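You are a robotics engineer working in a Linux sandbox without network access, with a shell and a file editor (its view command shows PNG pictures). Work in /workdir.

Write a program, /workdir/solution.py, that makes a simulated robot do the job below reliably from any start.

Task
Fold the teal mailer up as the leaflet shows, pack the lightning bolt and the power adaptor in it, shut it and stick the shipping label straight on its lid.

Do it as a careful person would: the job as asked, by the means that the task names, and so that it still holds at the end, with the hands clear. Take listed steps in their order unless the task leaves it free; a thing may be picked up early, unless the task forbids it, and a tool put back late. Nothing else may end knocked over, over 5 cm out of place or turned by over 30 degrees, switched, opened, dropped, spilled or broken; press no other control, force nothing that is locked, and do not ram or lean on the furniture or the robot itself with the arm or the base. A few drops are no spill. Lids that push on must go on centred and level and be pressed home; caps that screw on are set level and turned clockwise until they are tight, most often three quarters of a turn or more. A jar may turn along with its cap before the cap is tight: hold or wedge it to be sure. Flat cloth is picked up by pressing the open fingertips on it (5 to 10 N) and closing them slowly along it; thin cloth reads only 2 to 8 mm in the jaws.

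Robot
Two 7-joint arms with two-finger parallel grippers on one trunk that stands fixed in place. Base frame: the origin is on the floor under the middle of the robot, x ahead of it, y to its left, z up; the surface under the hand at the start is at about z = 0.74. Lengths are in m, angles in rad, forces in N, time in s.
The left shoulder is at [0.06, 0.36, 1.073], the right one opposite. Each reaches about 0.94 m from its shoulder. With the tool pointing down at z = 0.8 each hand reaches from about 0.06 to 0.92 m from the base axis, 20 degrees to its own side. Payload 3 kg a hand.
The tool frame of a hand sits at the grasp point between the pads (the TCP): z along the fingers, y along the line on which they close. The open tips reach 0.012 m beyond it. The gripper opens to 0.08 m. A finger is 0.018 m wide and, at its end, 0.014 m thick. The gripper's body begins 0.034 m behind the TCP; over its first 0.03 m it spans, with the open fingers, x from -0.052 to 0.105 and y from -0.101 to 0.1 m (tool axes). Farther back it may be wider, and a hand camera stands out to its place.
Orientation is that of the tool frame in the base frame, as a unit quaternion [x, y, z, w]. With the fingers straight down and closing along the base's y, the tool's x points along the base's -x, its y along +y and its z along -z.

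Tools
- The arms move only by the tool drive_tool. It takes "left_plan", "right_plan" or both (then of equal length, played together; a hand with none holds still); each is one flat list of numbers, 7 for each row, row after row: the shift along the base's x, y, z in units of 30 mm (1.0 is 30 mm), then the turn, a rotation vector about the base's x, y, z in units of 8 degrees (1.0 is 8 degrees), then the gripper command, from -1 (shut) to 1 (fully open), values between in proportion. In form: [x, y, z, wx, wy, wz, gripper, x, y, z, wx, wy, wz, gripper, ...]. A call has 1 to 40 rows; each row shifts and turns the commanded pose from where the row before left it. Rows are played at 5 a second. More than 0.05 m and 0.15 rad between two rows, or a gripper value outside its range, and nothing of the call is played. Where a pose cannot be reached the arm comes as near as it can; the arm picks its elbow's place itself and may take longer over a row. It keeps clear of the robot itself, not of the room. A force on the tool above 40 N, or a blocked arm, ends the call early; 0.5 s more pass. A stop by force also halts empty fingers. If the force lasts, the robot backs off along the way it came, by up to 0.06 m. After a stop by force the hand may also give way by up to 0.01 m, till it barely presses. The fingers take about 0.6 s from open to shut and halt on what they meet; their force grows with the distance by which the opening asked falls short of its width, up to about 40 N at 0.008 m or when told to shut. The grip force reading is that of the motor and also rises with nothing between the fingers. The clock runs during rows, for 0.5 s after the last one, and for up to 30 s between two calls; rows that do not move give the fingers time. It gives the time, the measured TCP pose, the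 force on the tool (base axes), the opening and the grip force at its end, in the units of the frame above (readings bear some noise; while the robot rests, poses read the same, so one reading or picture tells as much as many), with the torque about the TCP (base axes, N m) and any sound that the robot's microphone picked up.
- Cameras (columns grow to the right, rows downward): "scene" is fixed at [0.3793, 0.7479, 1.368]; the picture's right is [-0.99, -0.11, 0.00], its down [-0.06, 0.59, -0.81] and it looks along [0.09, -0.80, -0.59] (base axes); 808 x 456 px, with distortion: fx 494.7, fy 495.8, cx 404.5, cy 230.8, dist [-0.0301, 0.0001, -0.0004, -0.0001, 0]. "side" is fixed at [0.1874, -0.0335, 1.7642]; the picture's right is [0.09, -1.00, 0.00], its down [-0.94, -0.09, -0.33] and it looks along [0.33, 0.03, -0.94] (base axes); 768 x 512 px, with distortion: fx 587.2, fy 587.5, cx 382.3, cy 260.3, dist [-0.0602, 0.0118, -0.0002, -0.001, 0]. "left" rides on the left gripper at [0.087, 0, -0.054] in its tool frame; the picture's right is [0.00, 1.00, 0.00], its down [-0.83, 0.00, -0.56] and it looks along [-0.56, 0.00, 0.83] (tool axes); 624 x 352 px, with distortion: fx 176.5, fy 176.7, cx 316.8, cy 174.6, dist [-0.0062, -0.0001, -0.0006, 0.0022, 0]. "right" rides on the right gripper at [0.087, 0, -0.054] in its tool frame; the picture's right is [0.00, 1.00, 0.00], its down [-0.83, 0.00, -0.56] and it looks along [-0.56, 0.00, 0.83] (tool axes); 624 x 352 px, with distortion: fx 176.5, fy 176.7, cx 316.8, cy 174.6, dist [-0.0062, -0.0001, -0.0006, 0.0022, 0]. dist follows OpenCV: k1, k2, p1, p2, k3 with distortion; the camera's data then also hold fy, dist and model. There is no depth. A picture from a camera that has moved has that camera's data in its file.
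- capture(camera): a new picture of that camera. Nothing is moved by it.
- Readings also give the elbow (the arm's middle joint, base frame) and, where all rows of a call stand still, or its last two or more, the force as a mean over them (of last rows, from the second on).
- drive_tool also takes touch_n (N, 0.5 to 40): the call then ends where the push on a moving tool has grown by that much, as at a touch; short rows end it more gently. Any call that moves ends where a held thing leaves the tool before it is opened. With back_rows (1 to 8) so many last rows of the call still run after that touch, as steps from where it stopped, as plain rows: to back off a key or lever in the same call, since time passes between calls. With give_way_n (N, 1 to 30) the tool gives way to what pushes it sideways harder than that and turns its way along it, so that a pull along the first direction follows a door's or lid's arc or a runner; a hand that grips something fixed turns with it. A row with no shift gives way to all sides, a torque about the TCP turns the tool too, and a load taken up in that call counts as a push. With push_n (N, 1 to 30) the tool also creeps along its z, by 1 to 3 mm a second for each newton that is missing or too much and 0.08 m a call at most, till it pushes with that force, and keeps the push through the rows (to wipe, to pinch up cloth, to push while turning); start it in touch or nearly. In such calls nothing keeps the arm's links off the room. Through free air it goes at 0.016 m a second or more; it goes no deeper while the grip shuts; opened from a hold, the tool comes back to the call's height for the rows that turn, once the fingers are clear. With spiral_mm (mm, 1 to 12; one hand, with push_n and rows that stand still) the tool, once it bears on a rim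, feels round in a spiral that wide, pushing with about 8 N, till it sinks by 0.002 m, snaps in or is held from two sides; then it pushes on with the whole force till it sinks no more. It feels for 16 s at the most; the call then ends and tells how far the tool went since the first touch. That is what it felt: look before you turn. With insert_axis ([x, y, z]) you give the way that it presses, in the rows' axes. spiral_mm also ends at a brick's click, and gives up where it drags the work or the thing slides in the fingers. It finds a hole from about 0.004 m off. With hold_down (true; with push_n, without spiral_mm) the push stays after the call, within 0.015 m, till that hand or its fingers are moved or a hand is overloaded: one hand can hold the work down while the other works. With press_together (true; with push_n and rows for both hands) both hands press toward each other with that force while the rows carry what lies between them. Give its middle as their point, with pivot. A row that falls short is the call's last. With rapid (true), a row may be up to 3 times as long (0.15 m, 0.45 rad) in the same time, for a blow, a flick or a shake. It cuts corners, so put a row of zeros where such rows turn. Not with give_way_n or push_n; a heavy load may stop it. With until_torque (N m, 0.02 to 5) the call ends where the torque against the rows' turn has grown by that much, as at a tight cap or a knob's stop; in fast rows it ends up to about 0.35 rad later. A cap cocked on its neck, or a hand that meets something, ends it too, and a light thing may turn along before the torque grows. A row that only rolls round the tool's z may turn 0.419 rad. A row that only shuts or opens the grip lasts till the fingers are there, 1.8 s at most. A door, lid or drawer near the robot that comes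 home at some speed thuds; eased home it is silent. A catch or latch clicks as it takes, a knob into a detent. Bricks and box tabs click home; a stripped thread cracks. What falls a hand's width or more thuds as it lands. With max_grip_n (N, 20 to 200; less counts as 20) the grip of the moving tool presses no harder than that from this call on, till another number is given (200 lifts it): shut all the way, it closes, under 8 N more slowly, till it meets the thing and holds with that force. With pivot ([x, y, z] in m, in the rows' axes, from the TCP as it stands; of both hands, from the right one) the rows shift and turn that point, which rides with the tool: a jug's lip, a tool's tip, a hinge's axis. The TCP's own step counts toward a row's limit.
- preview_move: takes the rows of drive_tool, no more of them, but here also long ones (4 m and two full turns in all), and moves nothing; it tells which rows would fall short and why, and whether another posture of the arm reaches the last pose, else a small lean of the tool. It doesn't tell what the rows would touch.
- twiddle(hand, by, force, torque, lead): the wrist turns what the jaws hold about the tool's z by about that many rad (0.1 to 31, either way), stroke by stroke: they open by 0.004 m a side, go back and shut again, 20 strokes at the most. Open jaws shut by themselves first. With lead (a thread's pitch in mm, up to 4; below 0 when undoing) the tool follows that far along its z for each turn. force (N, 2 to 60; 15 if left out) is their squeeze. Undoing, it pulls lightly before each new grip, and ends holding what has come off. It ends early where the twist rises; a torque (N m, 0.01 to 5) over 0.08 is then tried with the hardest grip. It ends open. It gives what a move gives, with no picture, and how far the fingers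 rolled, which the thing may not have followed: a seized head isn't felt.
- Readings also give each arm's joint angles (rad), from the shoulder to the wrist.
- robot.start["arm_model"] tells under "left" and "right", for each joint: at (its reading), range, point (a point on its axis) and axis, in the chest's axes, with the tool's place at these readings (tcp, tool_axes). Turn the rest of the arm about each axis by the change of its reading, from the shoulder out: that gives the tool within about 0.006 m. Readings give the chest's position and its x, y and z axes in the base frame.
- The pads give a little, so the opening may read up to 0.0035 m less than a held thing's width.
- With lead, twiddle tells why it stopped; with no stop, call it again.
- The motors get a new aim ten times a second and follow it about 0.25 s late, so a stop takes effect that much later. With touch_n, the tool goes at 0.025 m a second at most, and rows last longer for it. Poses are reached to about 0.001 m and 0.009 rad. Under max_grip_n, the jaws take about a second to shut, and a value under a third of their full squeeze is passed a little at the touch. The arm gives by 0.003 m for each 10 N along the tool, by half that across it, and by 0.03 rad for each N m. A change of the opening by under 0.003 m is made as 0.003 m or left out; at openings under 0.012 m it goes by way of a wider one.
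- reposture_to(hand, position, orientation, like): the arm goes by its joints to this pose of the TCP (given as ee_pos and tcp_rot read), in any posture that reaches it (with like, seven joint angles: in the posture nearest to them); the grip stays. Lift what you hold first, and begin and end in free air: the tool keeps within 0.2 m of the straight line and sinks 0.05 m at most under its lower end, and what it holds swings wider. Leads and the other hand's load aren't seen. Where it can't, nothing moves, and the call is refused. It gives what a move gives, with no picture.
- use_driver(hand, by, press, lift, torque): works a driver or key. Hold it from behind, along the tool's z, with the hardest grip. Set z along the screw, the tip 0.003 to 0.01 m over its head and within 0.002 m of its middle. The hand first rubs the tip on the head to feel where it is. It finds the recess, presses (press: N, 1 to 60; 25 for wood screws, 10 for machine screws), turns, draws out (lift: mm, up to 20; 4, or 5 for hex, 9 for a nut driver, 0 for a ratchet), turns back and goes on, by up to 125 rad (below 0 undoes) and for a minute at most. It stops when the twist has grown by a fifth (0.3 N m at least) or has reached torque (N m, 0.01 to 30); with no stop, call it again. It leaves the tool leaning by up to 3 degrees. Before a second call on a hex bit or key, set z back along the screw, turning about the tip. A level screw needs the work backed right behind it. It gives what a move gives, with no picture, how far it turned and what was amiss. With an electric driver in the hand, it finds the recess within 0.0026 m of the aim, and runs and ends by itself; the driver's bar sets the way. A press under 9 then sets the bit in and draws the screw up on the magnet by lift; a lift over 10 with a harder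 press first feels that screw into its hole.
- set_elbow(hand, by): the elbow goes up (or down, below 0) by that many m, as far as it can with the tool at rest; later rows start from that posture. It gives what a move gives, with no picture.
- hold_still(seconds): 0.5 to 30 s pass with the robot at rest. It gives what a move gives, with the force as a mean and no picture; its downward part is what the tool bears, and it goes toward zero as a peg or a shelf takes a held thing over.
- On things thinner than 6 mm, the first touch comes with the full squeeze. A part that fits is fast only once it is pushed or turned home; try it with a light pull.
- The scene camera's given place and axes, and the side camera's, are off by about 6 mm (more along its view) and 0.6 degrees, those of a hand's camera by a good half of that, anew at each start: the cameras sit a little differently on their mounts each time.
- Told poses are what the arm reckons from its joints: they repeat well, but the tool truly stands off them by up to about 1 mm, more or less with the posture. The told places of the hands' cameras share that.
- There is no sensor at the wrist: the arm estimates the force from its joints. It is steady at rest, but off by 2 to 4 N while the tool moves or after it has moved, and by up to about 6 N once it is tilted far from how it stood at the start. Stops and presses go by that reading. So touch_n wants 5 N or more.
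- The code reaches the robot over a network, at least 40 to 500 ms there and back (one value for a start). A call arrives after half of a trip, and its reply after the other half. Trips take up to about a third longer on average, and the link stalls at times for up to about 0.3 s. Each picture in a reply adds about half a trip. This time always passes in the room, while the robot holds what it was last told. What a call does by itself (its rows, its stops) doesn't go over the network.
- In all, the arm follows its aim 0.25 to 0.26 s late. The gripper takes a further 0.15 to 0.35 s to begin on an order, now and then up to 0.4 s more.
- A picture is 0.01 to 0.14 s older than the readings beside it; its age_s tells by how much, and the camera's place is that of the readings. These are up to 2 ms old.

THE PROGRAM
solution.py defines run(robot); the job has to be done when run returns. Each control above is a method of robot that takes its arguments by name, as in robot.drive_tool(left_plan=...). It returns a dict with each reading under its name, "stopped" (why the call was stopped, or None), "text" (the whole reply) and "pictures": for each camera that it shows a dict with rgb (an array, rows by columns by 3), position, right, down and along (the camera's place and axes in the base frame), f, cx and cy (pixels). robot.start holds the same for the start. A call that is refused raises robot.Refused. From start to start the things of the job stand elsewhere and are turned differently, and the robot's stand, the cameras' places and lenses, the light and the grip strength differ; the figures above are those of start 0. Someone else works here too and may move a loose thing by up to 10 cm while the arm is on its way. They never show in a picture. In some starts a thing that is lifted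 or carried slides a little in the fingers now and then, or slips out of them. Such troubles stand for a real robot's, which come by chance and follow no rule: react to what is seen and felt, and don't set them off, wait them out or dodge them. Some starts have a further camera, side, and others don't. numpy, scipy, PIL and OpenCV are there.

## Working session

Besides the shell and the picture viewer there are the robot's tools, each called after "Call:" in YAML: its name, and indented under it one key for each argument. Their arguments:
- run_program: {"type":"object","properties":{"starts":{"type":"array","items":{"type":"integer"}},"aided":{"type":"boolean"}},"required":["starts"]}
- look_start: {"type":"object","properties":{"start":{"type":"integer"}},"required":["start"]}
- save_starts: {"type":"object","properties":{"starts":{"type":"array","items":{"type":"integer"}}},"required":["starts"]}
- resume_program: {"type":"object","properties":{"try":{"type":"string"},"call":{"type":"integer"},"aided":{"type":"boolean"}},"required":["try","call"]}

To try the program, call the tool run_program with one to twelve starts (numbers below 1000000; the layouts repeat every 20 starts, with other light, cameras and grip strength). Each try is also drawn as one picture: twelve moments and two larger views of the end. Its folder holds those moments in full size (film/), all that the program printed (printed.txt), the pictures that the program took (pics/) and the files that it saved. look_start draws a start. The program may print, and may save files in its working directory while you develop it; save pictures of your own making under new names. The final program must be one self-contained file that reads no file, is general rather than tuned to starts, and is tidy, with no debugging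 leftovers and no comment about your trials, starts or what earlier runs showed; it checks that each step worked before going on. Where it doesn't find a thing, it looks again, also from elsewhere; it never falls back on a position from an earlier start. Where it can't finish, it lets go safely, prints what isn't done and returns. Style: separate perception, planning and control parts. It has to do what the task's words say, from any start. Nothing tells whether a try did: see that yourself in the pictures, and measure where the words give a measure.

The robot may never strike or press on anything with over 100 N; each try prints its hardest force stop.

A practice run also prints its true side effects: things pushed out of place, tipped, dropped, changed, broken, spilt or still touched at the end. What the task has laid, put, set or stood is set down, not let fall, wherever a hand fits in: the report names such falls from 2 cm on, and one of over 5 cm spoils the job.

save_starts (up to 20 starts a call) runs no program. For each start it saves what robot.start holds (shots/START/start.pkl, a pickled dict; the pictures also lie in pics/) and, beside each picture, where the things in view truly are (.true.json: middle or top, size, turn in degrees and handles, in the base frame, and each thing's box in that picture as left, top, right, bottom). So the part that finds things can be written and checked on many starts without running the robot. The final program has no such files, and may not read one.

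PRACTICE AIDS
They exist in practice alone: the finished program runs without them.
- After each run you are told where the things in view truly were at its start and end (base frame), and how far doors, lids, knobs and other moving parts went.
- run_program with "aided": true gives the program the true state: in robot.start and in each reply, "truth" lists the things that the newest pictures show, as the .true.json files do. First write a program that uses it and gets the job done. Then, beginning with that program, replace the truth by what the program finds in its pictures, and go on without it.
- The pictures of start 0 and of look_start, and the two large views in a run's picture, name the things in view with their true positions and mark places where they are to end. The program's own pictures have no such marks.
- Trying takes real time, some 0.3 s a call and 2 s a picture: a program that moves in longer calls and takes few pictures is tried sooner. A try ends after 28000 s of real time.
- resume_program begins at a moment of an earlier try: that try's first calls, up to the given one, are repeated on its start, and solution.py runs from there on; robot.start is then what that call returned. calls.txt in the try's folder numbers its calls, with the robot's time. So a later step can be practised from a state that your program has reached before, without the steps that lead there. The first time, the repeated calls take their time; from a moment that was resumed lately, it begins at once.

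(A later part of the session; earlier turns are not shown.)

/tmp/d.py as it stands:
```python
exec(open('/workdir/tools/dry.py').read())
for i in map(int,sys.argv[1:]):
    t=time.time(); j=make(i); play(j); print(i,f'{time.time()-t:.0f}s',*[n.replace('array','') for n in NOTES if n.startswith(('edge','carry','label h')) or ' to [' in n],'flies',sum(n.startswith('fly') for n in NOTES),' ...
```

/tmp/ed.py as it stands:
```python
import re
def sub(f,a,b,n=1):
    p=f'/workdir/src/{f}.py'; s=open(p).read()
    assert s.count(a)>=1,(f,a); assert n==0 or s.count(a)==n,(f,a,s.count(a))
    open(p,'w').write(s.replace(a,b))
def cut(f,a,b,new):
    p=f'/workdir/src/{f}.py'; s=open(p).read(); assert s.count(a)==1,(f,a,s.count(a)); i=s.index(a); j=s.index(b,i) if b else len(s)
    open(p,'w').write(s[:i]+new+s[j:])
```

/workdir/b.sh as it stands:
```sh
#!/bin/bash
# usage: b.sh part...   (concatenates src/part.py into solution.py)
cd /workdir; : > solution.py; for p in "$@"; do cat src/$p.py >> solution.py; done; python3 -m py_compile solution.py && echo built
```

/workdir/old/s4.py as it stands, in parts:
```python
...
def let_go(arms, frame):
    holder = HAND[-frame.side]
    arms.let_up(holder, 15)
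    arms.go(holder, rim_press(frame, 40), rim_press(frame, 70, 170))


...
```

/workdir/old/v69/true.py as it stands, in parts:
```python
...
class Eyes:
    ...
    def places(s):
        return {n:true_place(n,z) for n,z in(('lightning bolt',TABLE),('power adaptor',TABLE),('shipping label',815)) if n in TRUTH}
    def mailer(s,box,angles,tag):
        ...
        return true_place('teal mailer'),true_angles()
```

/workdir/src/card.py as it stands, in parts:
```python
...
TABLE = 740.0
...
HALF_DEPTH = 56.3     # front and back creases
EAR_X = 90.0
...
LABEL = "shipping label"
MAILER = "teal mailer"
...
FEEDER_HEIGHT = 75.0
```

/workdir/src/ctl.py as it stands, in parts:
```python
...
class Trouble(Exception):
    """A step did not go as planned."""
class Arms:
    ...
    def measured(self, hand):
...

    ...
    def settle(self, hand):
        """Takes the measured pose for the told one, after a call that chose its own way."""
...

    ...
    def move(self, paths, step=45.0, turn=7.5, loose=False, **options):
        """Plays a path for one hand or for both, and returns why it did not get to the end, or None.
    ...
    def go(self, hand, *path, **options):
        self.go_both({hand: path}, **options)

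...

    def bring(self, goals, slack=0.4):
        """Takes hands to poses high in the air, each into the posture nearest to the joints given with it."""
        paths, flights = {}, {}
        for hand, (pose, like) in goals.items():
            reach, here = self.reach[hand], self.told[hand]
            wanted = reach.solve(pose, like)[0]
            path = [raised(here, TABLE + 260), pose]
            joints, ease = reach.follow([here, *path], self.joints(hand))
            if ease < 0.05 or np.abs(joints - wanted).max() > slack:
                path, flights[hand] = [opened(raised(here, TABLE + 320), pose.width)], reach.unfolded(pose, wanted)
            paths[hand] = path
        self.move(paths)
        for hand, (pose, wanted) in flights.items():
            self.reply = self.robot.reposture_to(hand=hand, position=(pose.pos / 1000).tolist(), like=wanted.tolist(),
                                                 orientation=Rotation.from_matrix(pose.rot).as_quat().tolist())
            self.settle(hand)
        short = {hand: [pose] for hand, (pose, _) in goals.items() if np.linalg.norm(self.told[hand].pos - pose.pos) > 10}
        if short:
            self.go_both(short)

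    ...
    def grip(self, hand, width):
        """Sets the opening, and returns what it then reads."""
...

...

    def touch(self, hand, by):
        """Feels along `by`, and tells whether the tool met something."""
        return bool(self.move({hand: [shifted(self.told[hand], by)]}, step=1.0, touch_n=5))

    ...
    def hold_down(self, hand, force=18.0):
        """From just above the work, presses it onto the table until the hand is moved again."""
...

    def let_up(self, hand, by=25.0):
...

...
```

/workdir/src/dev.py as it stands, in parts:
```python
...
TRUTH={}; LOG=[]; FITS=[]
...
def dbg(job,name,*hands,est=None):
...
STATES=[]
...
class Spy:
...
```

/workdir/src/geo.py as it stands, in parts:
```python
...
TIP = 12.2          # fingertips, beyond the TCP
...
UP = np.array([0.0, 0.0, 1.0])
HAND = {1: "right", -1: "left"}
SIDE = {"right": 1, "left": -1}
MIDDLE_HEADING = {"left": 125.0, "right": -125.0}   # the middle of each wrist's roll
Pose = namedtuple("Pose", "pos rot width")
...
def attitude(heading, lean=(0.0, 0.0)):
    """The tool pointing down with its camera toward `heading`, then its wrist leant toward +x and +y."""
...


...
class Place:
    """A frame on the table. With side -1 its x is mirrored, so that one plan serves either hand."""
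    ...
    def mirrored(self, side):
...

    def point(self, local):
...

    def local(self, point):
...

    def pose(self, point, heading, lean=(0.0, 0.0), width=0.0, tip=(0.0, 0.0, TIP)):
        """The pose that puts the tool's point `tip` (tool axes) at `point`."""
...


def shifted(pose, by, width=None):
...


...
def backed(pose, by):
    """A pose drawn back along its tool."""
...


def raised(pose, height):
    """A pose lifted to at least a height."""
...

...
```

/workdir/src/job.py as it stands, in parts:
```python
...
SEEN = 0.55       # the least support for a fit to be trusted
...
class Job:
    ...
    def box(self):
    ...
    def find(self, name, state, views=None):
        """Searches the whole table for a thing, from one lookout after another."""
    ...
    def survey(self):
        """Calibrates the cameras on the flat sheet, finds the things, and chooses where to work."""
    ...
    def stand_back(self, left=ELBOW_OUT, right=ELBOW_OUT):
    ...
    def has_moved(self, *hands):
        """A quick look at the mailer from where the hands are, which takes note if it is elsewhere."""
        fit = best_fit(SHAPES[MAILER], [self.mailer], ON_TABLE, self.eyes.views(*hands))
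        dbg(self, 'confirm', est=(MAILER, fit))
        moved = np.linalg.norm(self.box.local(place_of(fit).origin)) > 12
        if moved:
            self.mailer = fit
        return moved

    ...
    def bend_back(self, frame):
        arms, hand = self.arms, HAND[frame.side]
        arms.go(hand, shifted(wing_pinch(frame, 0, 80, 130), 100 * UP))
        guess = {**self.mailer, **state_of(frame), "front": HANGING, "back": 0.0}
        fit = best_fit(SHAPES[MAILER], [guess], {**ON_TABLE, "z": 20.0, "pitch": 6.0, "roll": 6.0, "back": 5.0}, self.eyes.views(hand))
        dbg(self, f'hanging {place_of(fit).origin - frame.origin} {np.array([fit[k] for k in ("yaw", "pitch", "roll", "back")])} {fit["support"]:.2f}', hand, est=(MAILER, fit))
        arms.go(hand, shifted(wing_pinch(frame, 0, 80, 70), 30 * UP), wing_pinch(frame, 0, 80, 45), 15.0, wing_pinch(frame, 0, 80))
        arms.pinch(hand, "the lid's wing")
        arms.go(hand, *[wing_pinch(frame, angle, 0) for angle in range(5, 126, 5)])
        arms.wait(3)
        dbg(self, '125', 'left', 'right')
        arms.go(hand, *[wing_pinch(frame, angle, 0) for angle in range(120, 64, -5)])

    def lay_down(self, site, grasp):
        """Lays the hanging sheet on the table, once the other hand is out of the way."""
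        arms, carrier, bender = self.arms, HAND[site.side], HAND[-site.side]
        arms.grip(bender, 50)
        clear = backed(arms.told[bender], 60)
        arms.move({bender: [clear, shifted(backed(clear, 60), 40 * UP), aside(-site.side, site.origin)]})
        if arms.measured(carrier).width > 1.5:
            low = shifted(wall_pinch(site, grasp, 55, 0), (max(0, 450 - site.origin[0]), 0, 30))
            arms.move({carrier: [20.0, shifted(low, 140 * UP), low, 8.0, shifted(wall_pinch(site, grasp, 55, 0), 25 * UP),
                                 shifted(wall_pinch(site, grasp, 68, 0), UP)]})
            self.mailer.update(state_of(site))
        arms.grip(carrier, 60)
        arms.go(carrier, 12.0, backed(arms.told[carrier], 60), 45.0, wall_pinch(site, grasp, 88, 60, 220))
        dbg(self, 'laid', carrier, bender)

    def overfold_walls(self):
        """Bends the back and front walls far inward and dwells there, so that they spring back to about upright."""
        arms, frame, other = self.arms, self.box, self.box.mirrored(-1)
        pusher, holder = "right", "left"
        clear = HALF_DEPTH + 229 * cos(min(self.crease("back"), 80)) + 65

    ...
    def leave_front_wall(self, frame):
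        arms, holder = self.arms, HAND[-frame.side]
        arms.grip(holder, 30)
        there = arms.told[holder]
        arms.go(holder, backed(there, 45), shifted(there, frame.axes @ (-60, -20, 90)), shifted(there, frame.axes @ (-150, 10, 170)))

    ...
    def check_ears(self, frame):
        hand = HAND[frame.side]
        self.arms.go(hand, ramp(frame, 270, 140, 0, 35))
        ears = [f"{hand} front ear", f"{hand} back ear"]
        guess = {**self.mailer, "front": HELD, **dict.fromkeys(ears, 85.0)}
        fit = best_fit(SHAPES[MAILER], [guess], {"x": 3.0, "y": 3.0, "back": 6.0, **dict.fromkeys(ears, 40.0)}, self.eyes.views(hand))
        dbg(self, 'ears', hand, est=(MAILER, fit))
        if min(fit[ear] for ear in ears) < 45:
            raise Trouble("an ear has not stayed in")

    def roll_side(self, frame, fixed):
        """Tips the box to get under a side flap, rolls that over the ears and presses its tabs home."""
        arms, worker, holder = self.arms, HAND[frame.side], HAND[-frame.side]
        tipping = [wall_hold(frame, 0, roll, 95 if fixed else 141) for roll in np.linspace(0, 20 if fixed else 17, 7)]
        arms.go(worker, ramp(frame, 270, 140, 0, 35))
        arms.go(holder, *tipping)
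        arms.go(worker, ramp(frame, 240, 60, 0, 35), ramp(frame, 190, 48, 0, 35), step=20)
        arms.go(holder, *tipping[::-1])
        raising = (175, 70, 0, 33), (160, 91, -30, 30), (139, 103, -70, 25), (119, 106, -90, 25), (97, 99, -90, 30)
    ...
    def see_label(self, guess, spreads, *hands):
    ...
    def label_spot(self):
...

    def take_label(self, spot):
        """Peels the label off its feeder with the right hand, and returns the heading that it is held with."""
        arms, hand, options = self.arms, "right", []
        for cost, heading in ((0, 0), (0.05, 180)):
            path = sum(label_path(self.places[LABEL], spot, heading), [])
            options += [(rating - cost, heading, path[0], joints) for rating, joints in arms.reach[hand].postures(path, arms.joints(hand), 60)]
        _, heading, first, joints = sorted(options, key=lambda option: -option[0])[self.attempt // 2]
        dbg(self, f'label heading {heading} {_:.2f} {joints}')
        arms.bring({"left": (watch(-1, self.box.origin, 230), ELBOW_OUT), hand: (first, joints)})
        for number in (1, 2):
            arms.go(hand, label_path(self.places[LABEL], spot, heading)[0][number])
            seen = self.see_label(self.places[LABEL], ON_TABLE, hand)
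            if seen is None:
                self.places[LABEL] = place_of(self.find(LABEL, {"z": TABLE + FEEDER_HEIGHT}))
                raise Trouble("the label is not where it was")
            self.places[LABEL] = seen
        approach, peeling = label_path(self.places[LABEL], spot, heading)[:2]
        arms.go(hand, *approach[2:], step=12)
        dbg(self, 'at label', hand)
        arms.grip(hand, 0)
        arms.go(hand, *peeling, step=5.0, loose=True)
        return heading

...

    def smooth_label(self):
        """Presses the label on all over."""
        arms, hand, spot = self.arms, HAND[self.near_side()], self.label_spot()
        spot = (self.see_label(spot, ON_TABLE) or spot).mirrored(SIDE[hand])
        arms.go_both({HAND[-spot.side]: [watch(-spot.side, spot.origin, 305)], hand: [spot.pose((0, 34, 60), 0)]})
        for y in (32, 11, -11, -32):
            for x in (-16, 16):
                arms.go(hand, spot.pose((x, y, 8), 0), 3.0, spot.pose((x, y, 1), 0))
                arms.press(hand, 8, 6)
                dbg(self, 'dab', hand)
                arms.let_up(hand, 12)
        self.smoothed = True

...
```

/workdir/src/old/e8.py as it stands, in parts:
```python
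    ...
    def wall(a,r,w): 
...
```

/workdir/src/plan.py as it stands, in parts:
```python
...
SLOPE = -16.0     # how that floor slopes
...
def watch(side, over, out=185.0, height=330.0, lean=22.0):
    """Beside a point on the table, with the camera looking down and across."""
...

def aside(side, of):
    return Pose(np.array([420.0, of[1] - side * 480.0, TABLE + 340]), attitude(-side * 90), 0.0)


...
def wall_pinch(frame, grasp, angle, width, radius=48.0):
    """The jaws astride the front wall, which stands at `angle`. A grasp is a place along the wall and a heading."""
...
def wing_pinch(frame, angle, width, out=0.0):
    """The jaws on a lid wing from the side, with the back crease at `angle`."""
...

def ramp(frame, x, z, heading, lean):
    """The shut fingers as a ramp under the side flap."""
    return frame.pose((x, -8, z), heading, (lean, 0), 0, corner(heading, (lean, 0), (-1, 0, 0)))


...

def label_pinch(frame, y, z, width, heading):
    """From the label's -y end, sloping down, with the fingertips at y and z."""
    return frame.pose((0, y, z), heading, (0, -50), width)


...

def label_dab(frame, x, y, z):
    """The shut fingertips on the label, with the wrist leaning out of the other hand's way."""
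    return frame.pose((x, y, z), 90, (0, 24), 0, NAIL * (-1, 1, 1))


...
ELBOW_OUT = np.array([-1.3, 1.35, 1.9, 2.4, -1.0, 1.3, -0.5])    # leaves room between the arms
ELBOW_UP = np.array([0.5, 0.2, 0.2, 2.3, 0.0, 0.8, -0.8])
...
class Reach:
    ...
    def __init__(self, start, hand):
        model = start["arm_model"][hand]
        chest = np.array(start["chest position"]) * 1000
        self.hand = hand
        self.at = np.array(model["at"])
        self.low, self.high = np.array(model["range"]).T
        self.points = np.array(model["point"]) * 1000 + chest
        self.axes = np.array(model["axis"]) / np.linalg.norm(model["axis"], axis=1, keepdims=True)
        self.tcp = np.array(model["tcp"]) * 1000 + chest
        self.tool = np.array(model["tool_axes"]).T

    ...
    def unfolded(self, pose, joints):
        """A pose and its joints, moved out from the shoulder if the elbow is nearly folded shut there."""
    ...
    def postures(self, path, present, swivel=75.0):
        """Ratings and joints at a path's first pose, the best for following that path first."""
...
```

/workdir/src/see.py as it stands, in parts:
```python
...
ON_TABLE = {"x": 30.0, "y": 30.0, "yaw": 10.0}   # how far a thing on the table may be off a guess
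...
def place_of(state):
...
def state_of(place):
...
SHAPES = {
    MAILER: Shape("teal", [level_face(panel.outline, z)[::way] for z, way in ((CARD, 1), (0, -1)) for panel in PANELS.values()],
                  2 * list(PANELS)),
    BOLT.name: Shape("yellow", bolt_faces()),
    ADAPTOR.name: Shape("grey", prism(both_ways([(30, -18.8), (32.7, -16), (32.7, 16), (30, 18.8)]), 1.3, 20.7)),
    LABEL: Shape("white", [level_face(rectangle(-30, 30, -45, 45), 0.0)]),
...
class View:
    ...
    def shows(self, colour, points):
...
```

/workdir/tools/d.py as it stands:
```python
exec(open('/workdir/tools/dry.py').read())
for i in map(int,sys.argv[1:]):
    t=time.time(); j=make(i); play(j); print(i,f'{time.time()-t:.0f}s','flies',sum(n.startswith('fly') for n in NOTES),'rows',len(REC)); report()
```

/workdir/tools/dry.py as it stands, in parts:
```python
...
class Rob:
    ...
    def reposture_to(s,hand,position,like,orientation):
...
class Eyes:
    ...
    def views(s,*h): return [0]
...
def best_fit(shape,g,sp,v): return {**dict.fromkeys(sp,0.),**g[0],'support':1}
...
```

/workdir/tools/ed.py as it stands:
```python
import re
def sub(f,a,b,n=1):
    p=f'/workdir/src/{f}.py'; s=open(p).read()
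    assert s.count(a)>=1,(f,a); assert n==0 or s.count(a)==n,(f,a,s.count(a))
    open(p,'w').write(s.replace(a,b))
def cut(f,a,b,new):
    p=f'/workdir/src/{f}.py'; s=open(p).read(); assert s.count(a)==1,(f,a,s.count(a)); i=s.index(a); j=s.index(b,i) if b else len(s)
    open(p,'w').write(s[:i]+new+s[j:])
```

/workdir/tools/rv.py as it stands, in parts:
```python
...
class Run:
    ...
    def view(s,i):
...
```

```bash
cd /workdir; cp -r src old/src_074 2>/dev/null; cat > /tmp/e.py <<'E'
exec(open('/workdir/tools/ed.py').read())
# ---- plan
cut('plan','def label_pinch(','def label_dab(','''LabelWays = namedtuple("LabelWays", "looking lifting peeling over laying leaving")


def label_ways(feeder, spot, heading):
    """The right hand's paths, all from the label's -y end, with the fingertips at (y, z).

    The lower finger lifts the free end before the jaws shut, which would otherwise crumple it."""
    def path(frame, width, *points, lean=50):
        return [frame.pose((0, y, z), heading, (0, -lean), width) for y, z in points]

    return LabelWays(path(feeder, 54, (-10, 210), lean=20) + path(feeder, 54, (-35, 125), lean=35) + path(feeder, 54, (-60, 42)),
                     path(feeder, 26, (-62, 25), (-62, 25), (-28, -3.5), (-28, 4), (-24.5, 12)),
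                     path(feeder, 0, (-20, 28), (-8, 53), (0, 78), (0, 110)),
                     path(spot, 0, (-8, 110), (-8, 62)),
                     path(spot, 0, (-8, 54), (-12, 48), (-19, 36), (-24, 24), (-26, 17)),
                     path(spot, 10, (-24, 21), (-44, 21), (-64, 25), (-70, 60)))


''')
sub('plan','''        self.low, self.high = np.array(model["range"]).T
''','''        self.low, self.high = np.array(model["range"]).T
        self.high[3] -= 0.1   # the arm keeps clear of itself
''')
sub('plan','''def aside(side, of):''','''def stopover(side):
    """In free air and far from the arm's limits."""
    return Pose(np.array([560.0, -side * 330.0, TABLE + 350]), attitude(MIDDLE_HEADING[HAND[side]]), 0.0)


def aside(side, of):''')
sub('plan','''def ramp(frame,''','''def unfolded_ear(frame, way):
    """Points on the back (way 1) or front (way -1) ear, if that has sprung back out."""
    return frame.point([(EAR_X + reach, way * HALF_DEPTH, z) for reach in (28, 34, 40) for z in (25, 35, 45)])


def ramp(frame,''')
# ---- ctl
cut('ctl','''        for hand, (pose, wanted) in flights.items():''','''        short = {''','''        for hand, flight in flights.items():
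            if not self.fly(hand, *flight):
                between_them = self.reach[hand].unfolded(stopover(SIDE[hand]), ELBOW_UP)
                self.move({hand: [between_them[0]]})
                if not self.fly(hand, *flight) and self.fly(hand, *between_them):
                    self.fly(hand, *flight)
''')
sub('ctl','''                between_them = self.reach[hand].unfolded(stopover(SIDE[hand]), ELBOW_UP)
                self.move({hand: [between_them[0]]})
                if not self.fly(hand, *flight) and self.fly(hand, *between_them):
''','''                self.move({hand: [stopover(SIDE[hand])]})
                if not self.fly(hand, *flight) and self.fly(hand, stopover(SIDE[hand]), ELBOW_UP):
''')
sub('ctl','''    def bring(self, goals''','''    def fly(self, hand, pose, joints):
        """Goes to a pose by the joints, and tells whether there was a way."""
        try:
            self.reply = self.robot.reposture_to(hand=hand, position=(pose.pos / 1000).tolist(), like=joints.tolist(),
                                                 orientation=Rotation.from_matrix(pose.rot).as_quat().tolist())
        except self.robot.Refused:
            return False
        self.settle(hand)
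        return True

    def bring(self, goals''')
sub('ctl','''    def touch(self, hand, by):''','''    def let_go(self, hand, width, stroke):
        """Opens the jaws from a standing wall. Card may cling to a pad, so a short stroke strips it off."""
        self.grip(hand, 12)
        self.move({hand: [shifted(self.told[hand], stroke), self.told[hand]]}, step=3.0, loose=True)
        self.grip(hand, width)

    def touch(self, hand, by):''')
# ---- job
sub('job','''hand, est=(MAILER, fit))
        arms.go(hand, shifted(wing_pinch(frame, 0, 80, 70)''','''hand, est=(MAILER, fit))
        if fit["support"] < SEEN:
            raise Trouble("the sheet does not hang as it should")
        frame = place_of({**fit, "pitch": fit["pitch"] - frame.pitch + SLOPE}).mirrored(frame.side)
        arms.go(hand, shifted(wing_pinch(frame, 0, 80, 70)''')
sub('job','''place_of({**fit, "pitch": fit["pitch"] - frame.pitch + SLOPE})''','place_of(fit)')
cut('job','''        if arms.measured(carrier).width > 1.5:''','''        arms.go(carrier, 12.0, backed(arms.told[carrier], 60)''','''        if arms.measured(carrier).width > 1.5:
            low, down = shifted(wall_pinch(site, grasp, 55, 0), (max(0, 450 - site.origin[0]), 0, 30)), wall_pinch(site, grasp, 68, 0)
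            arms.move({carrier: [20.0, shifted(low, 140 * UP), low, 8.0, shifted(wall_pinch(site, grasp, 55, 0), 25 * UP)]})
            for _ in range(3):
                arms.move({carrier: [shifted(down, UP)] * 4}, step=8.0)
                arms.let_go(carrier, 60, 6 * down.rot[:, 2])
                guesses = [{**self.mailer, **state_of(site), "back": back} for back in (57.0, 0.0)]
                fit = best_fit(SHAPES[MAILER], guesses, ON_TABLE, self.eyes.views())
                dbg(self, 'released', est=(MAILER, fit))
                if site.local(place_of(fit).origin)[1] < 16:
                    break
            self.mailer.update(state_of(site))
        arms.grip(carrier, 60)
''')
sub('job','''        arms.grip(holder, 30)
        there = arms.told[holder]''','''        arms.let_go(holder, 30, -4 * UP)
        there = arms.told[holder]''')
cut('job','''        ears = [f"{hand} front ear"''','''    def roll_side(''','''        view, = self.eyes.views(hand)
        dbg(self, f'ears {[view.shows("teal", unfolded_ear(frame, way)).mean().round(1) for way in (-1, 1)]}', hand)
        if any(view.shows("teal", unfolded_ear(frame, way)).mean() > 0.7 for way in (-1, 1)):
            raise Trouble("an ear has not stayed in")

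''')
cut('job','''    def take_label(''','''    def smooth_label(''','''    def approach_label(self):
        """Brings the right hand before the label's free end, and returns the heading that it will hold it with."""
        arms, hand, spot, options = self.arms, "right", self.label_spot(), []
        for cost, heading in ((0, 0), (0.05, 180)):
            path = sum(label_ways(self.places[LABEL], spot, heading), [])
            options += [(rating - cost, heading, path[0], joints) for rating, joints in arms.reach[hand].postures(path, arms.joints(hand), 60)]
        _, heading, first, joints = sorted(options, key=lambda option: -option[0])[self.attempt // 2]
        dbg(self, f'label heading {heading} {_:.2f} {joints}')
        arms.bring({"left": (watch(-1, self.box.origin, 230), ELBOW_OUT), hand: (first, joints)})
        for number in (1, 2):
            arms.go(hand, label_ways(self.places[LABEL], spot, heading).looking[number])
            seen = self.see_label(self.places[LABEL], ON_TABLE, hand)
            if seen is None:
                self.places[LABEL] = place_of(self.find(LABEL, {"z": TABLE + FEEDER_HEIGHT}))
                raise Trouble("the label is not where it was")
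            self.places[LABEL] = seen
        return heading

    def take_label(self):
        """Peels the label off its feeder, and returns the heading that it is held with."""
        arms, hand, heading = self.arms, "right", self.approach_label()
        ways = label_ways(self.places[LABEL], self.label_spot(), heading)
        arms.go(hand, *ways.lifting, step=5.0)
        dbg(self, 'at label', hand)
        for _ in range(2):
            if arms.grip(hand, 0) < 2.5:
                break
            dbg(self, 'TROUBLE crumpled', hand)
            arms.grip(hand, 14)
            arms.move({hand: [shifted(backed(arms.told[hand], 3), 2 * UP)]}, loose=True)
        dbg(self, 'pinched', hand)
        arms.grip(hand, 0)
        arms.move({hand: ways.peeling}, step=5.0, loose=True)
        arms.move({hand: [backed(raised(arms.told[hand], TABLE + 200), 60)]}, loose=True)
        if self.see_label(self.places[LABEL], {"x": 3.0, "y": 3.0, "yaw": 2.0}, hand) is not None:
            raise Trouble("the label is still on its feeder")
        return heading

    def stick_label(self):
        """Lays the label on from its far end. The left hand pins it, or the glue would hold it to a finger."""
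        arms, hand, helper = self.arms, "right", "left"
        heading = self.take_label()
        self.has_moved(helper)
        spot = Place(self.label_spot().point((0, -3, 0)), self.box.yaw)
        ways = label_ways(self.places[LABEL], spot, heading)
        arms.move({hand: ways.over[:1]}, loose=True)
        held = Place(ways.over[0].pos + (TIP + 30) * ways.over[0].rot[:, 2], spot.yaw, pitch=-44)
        dbg(self, f'HELD {self.see_label(held, {"x": 8.0, "y": 8.0, "z": 8.0, "yaw": 6.0, "pitch": 8.0, "roll": 3.0}, helper) and 1} {held.local(np.array(TRUTH[LABEL]["centre"]) * 1000) if TRUTH else 0} {TRUTH.get(LABEL, {}).get("tilt")} {TRUTH.get(LABEL, {}).get("yaw")}', hand)
        arms.move({hand: [10.0, ways.over[1], 2.0, *ways.laying]}, loose=True)
        dbg(self, 'laid', hand)
        arms.go(helper, label_dab(spot, -100, 60, 160), label_dab(spot, 0, 45, 60), 10.0, label_dab(spot, 0, 38, 4))
        arms.hold_down(helper, 10)
        dbg(self, 'pinned', hand, helper)
        self.labelled = True
        arms.go(hand, *ways.leaving[:-1], 30.0, ways.leaving[-1], step=2, loose=True)
        arms.let_up(helper, 12)
        arms.go(helper, label_dab(spot, 0, 45, 60), label_dab(spot, -100, 60, 160))
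        arms.go(hand, spot.pose((170, -40, 150), heading, (0, -15)))

''')
sub('job','''        spot = (self.see_label(spot, ON_TABLE) or spot).mirrored(SIDE[hand])
''','''        spot = self.see_label(spot, ON_TABLE)
        if spot is None:
            raise Trouble("the label is not seen on the lid")
        spot = spot.mirrored(SIDE[hand])
''')
E
python3 /tmp/e.py; grep -n 'label_path' src/*.py tools/*.py dry.sh | head; cat dry.sh; cat > src/t1.py <<'E'
RESUME=None
def run(robot):
    job=Job(Spy(robot)); a=job.arms
    try:
        job.survey(); job.mailer.update(state_of(job.sites.home)); job.stand_back()
        heading=job.take_label()
        spot=job.label_spot(); ways=label_ways(job.places[LABEL],spot,heading); a.move({'right':ways.over[:1]},loose=True)
        held = Place(ways.over[0].pos + (TIP + 30) * ways.over[0].rot[:, 2], spot.yaw, pitch=-44)
        job.see_label(held, {"x": 8.0, "y": 8.0, "z": 8.0, "yaw": 6.0, "pitch": 8.0, "roll": 3.0}, 'left')
        robot.capture(camera='scene'); dbg(job,f'HELD {held.local(np.array(TRUTH[LABEL]["centre"])*1000)} {TRUTH[LABEL]["tilt"]} {TRUTH[LABEL]["yaw"]}','right')
    except Exception: dbg(job,"CRASH "+traceback.format_exc()[-400:])
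    finally:
        pickle.dump(LOG,open('log.pkl','wb')); pickle.dump((FITS,STATES,job.eyes.mounts),open('fits.pkl','wb'))
E
./b.sh geo card see plan ctl job dev t1
```

```text
cd /workdir; python3 tools/d.py 0 1 2 3 4 5 6 7 8 9 > /tmp/d1.txt 2>&1 & python3 tools/d.py 10 11 12 13 14 15 16 17 18 19 > /tmp/d2.txt 2>&1; wait; cat /tmp/d1.txt /tmp/d2.txt | cut -c1-200
built
```

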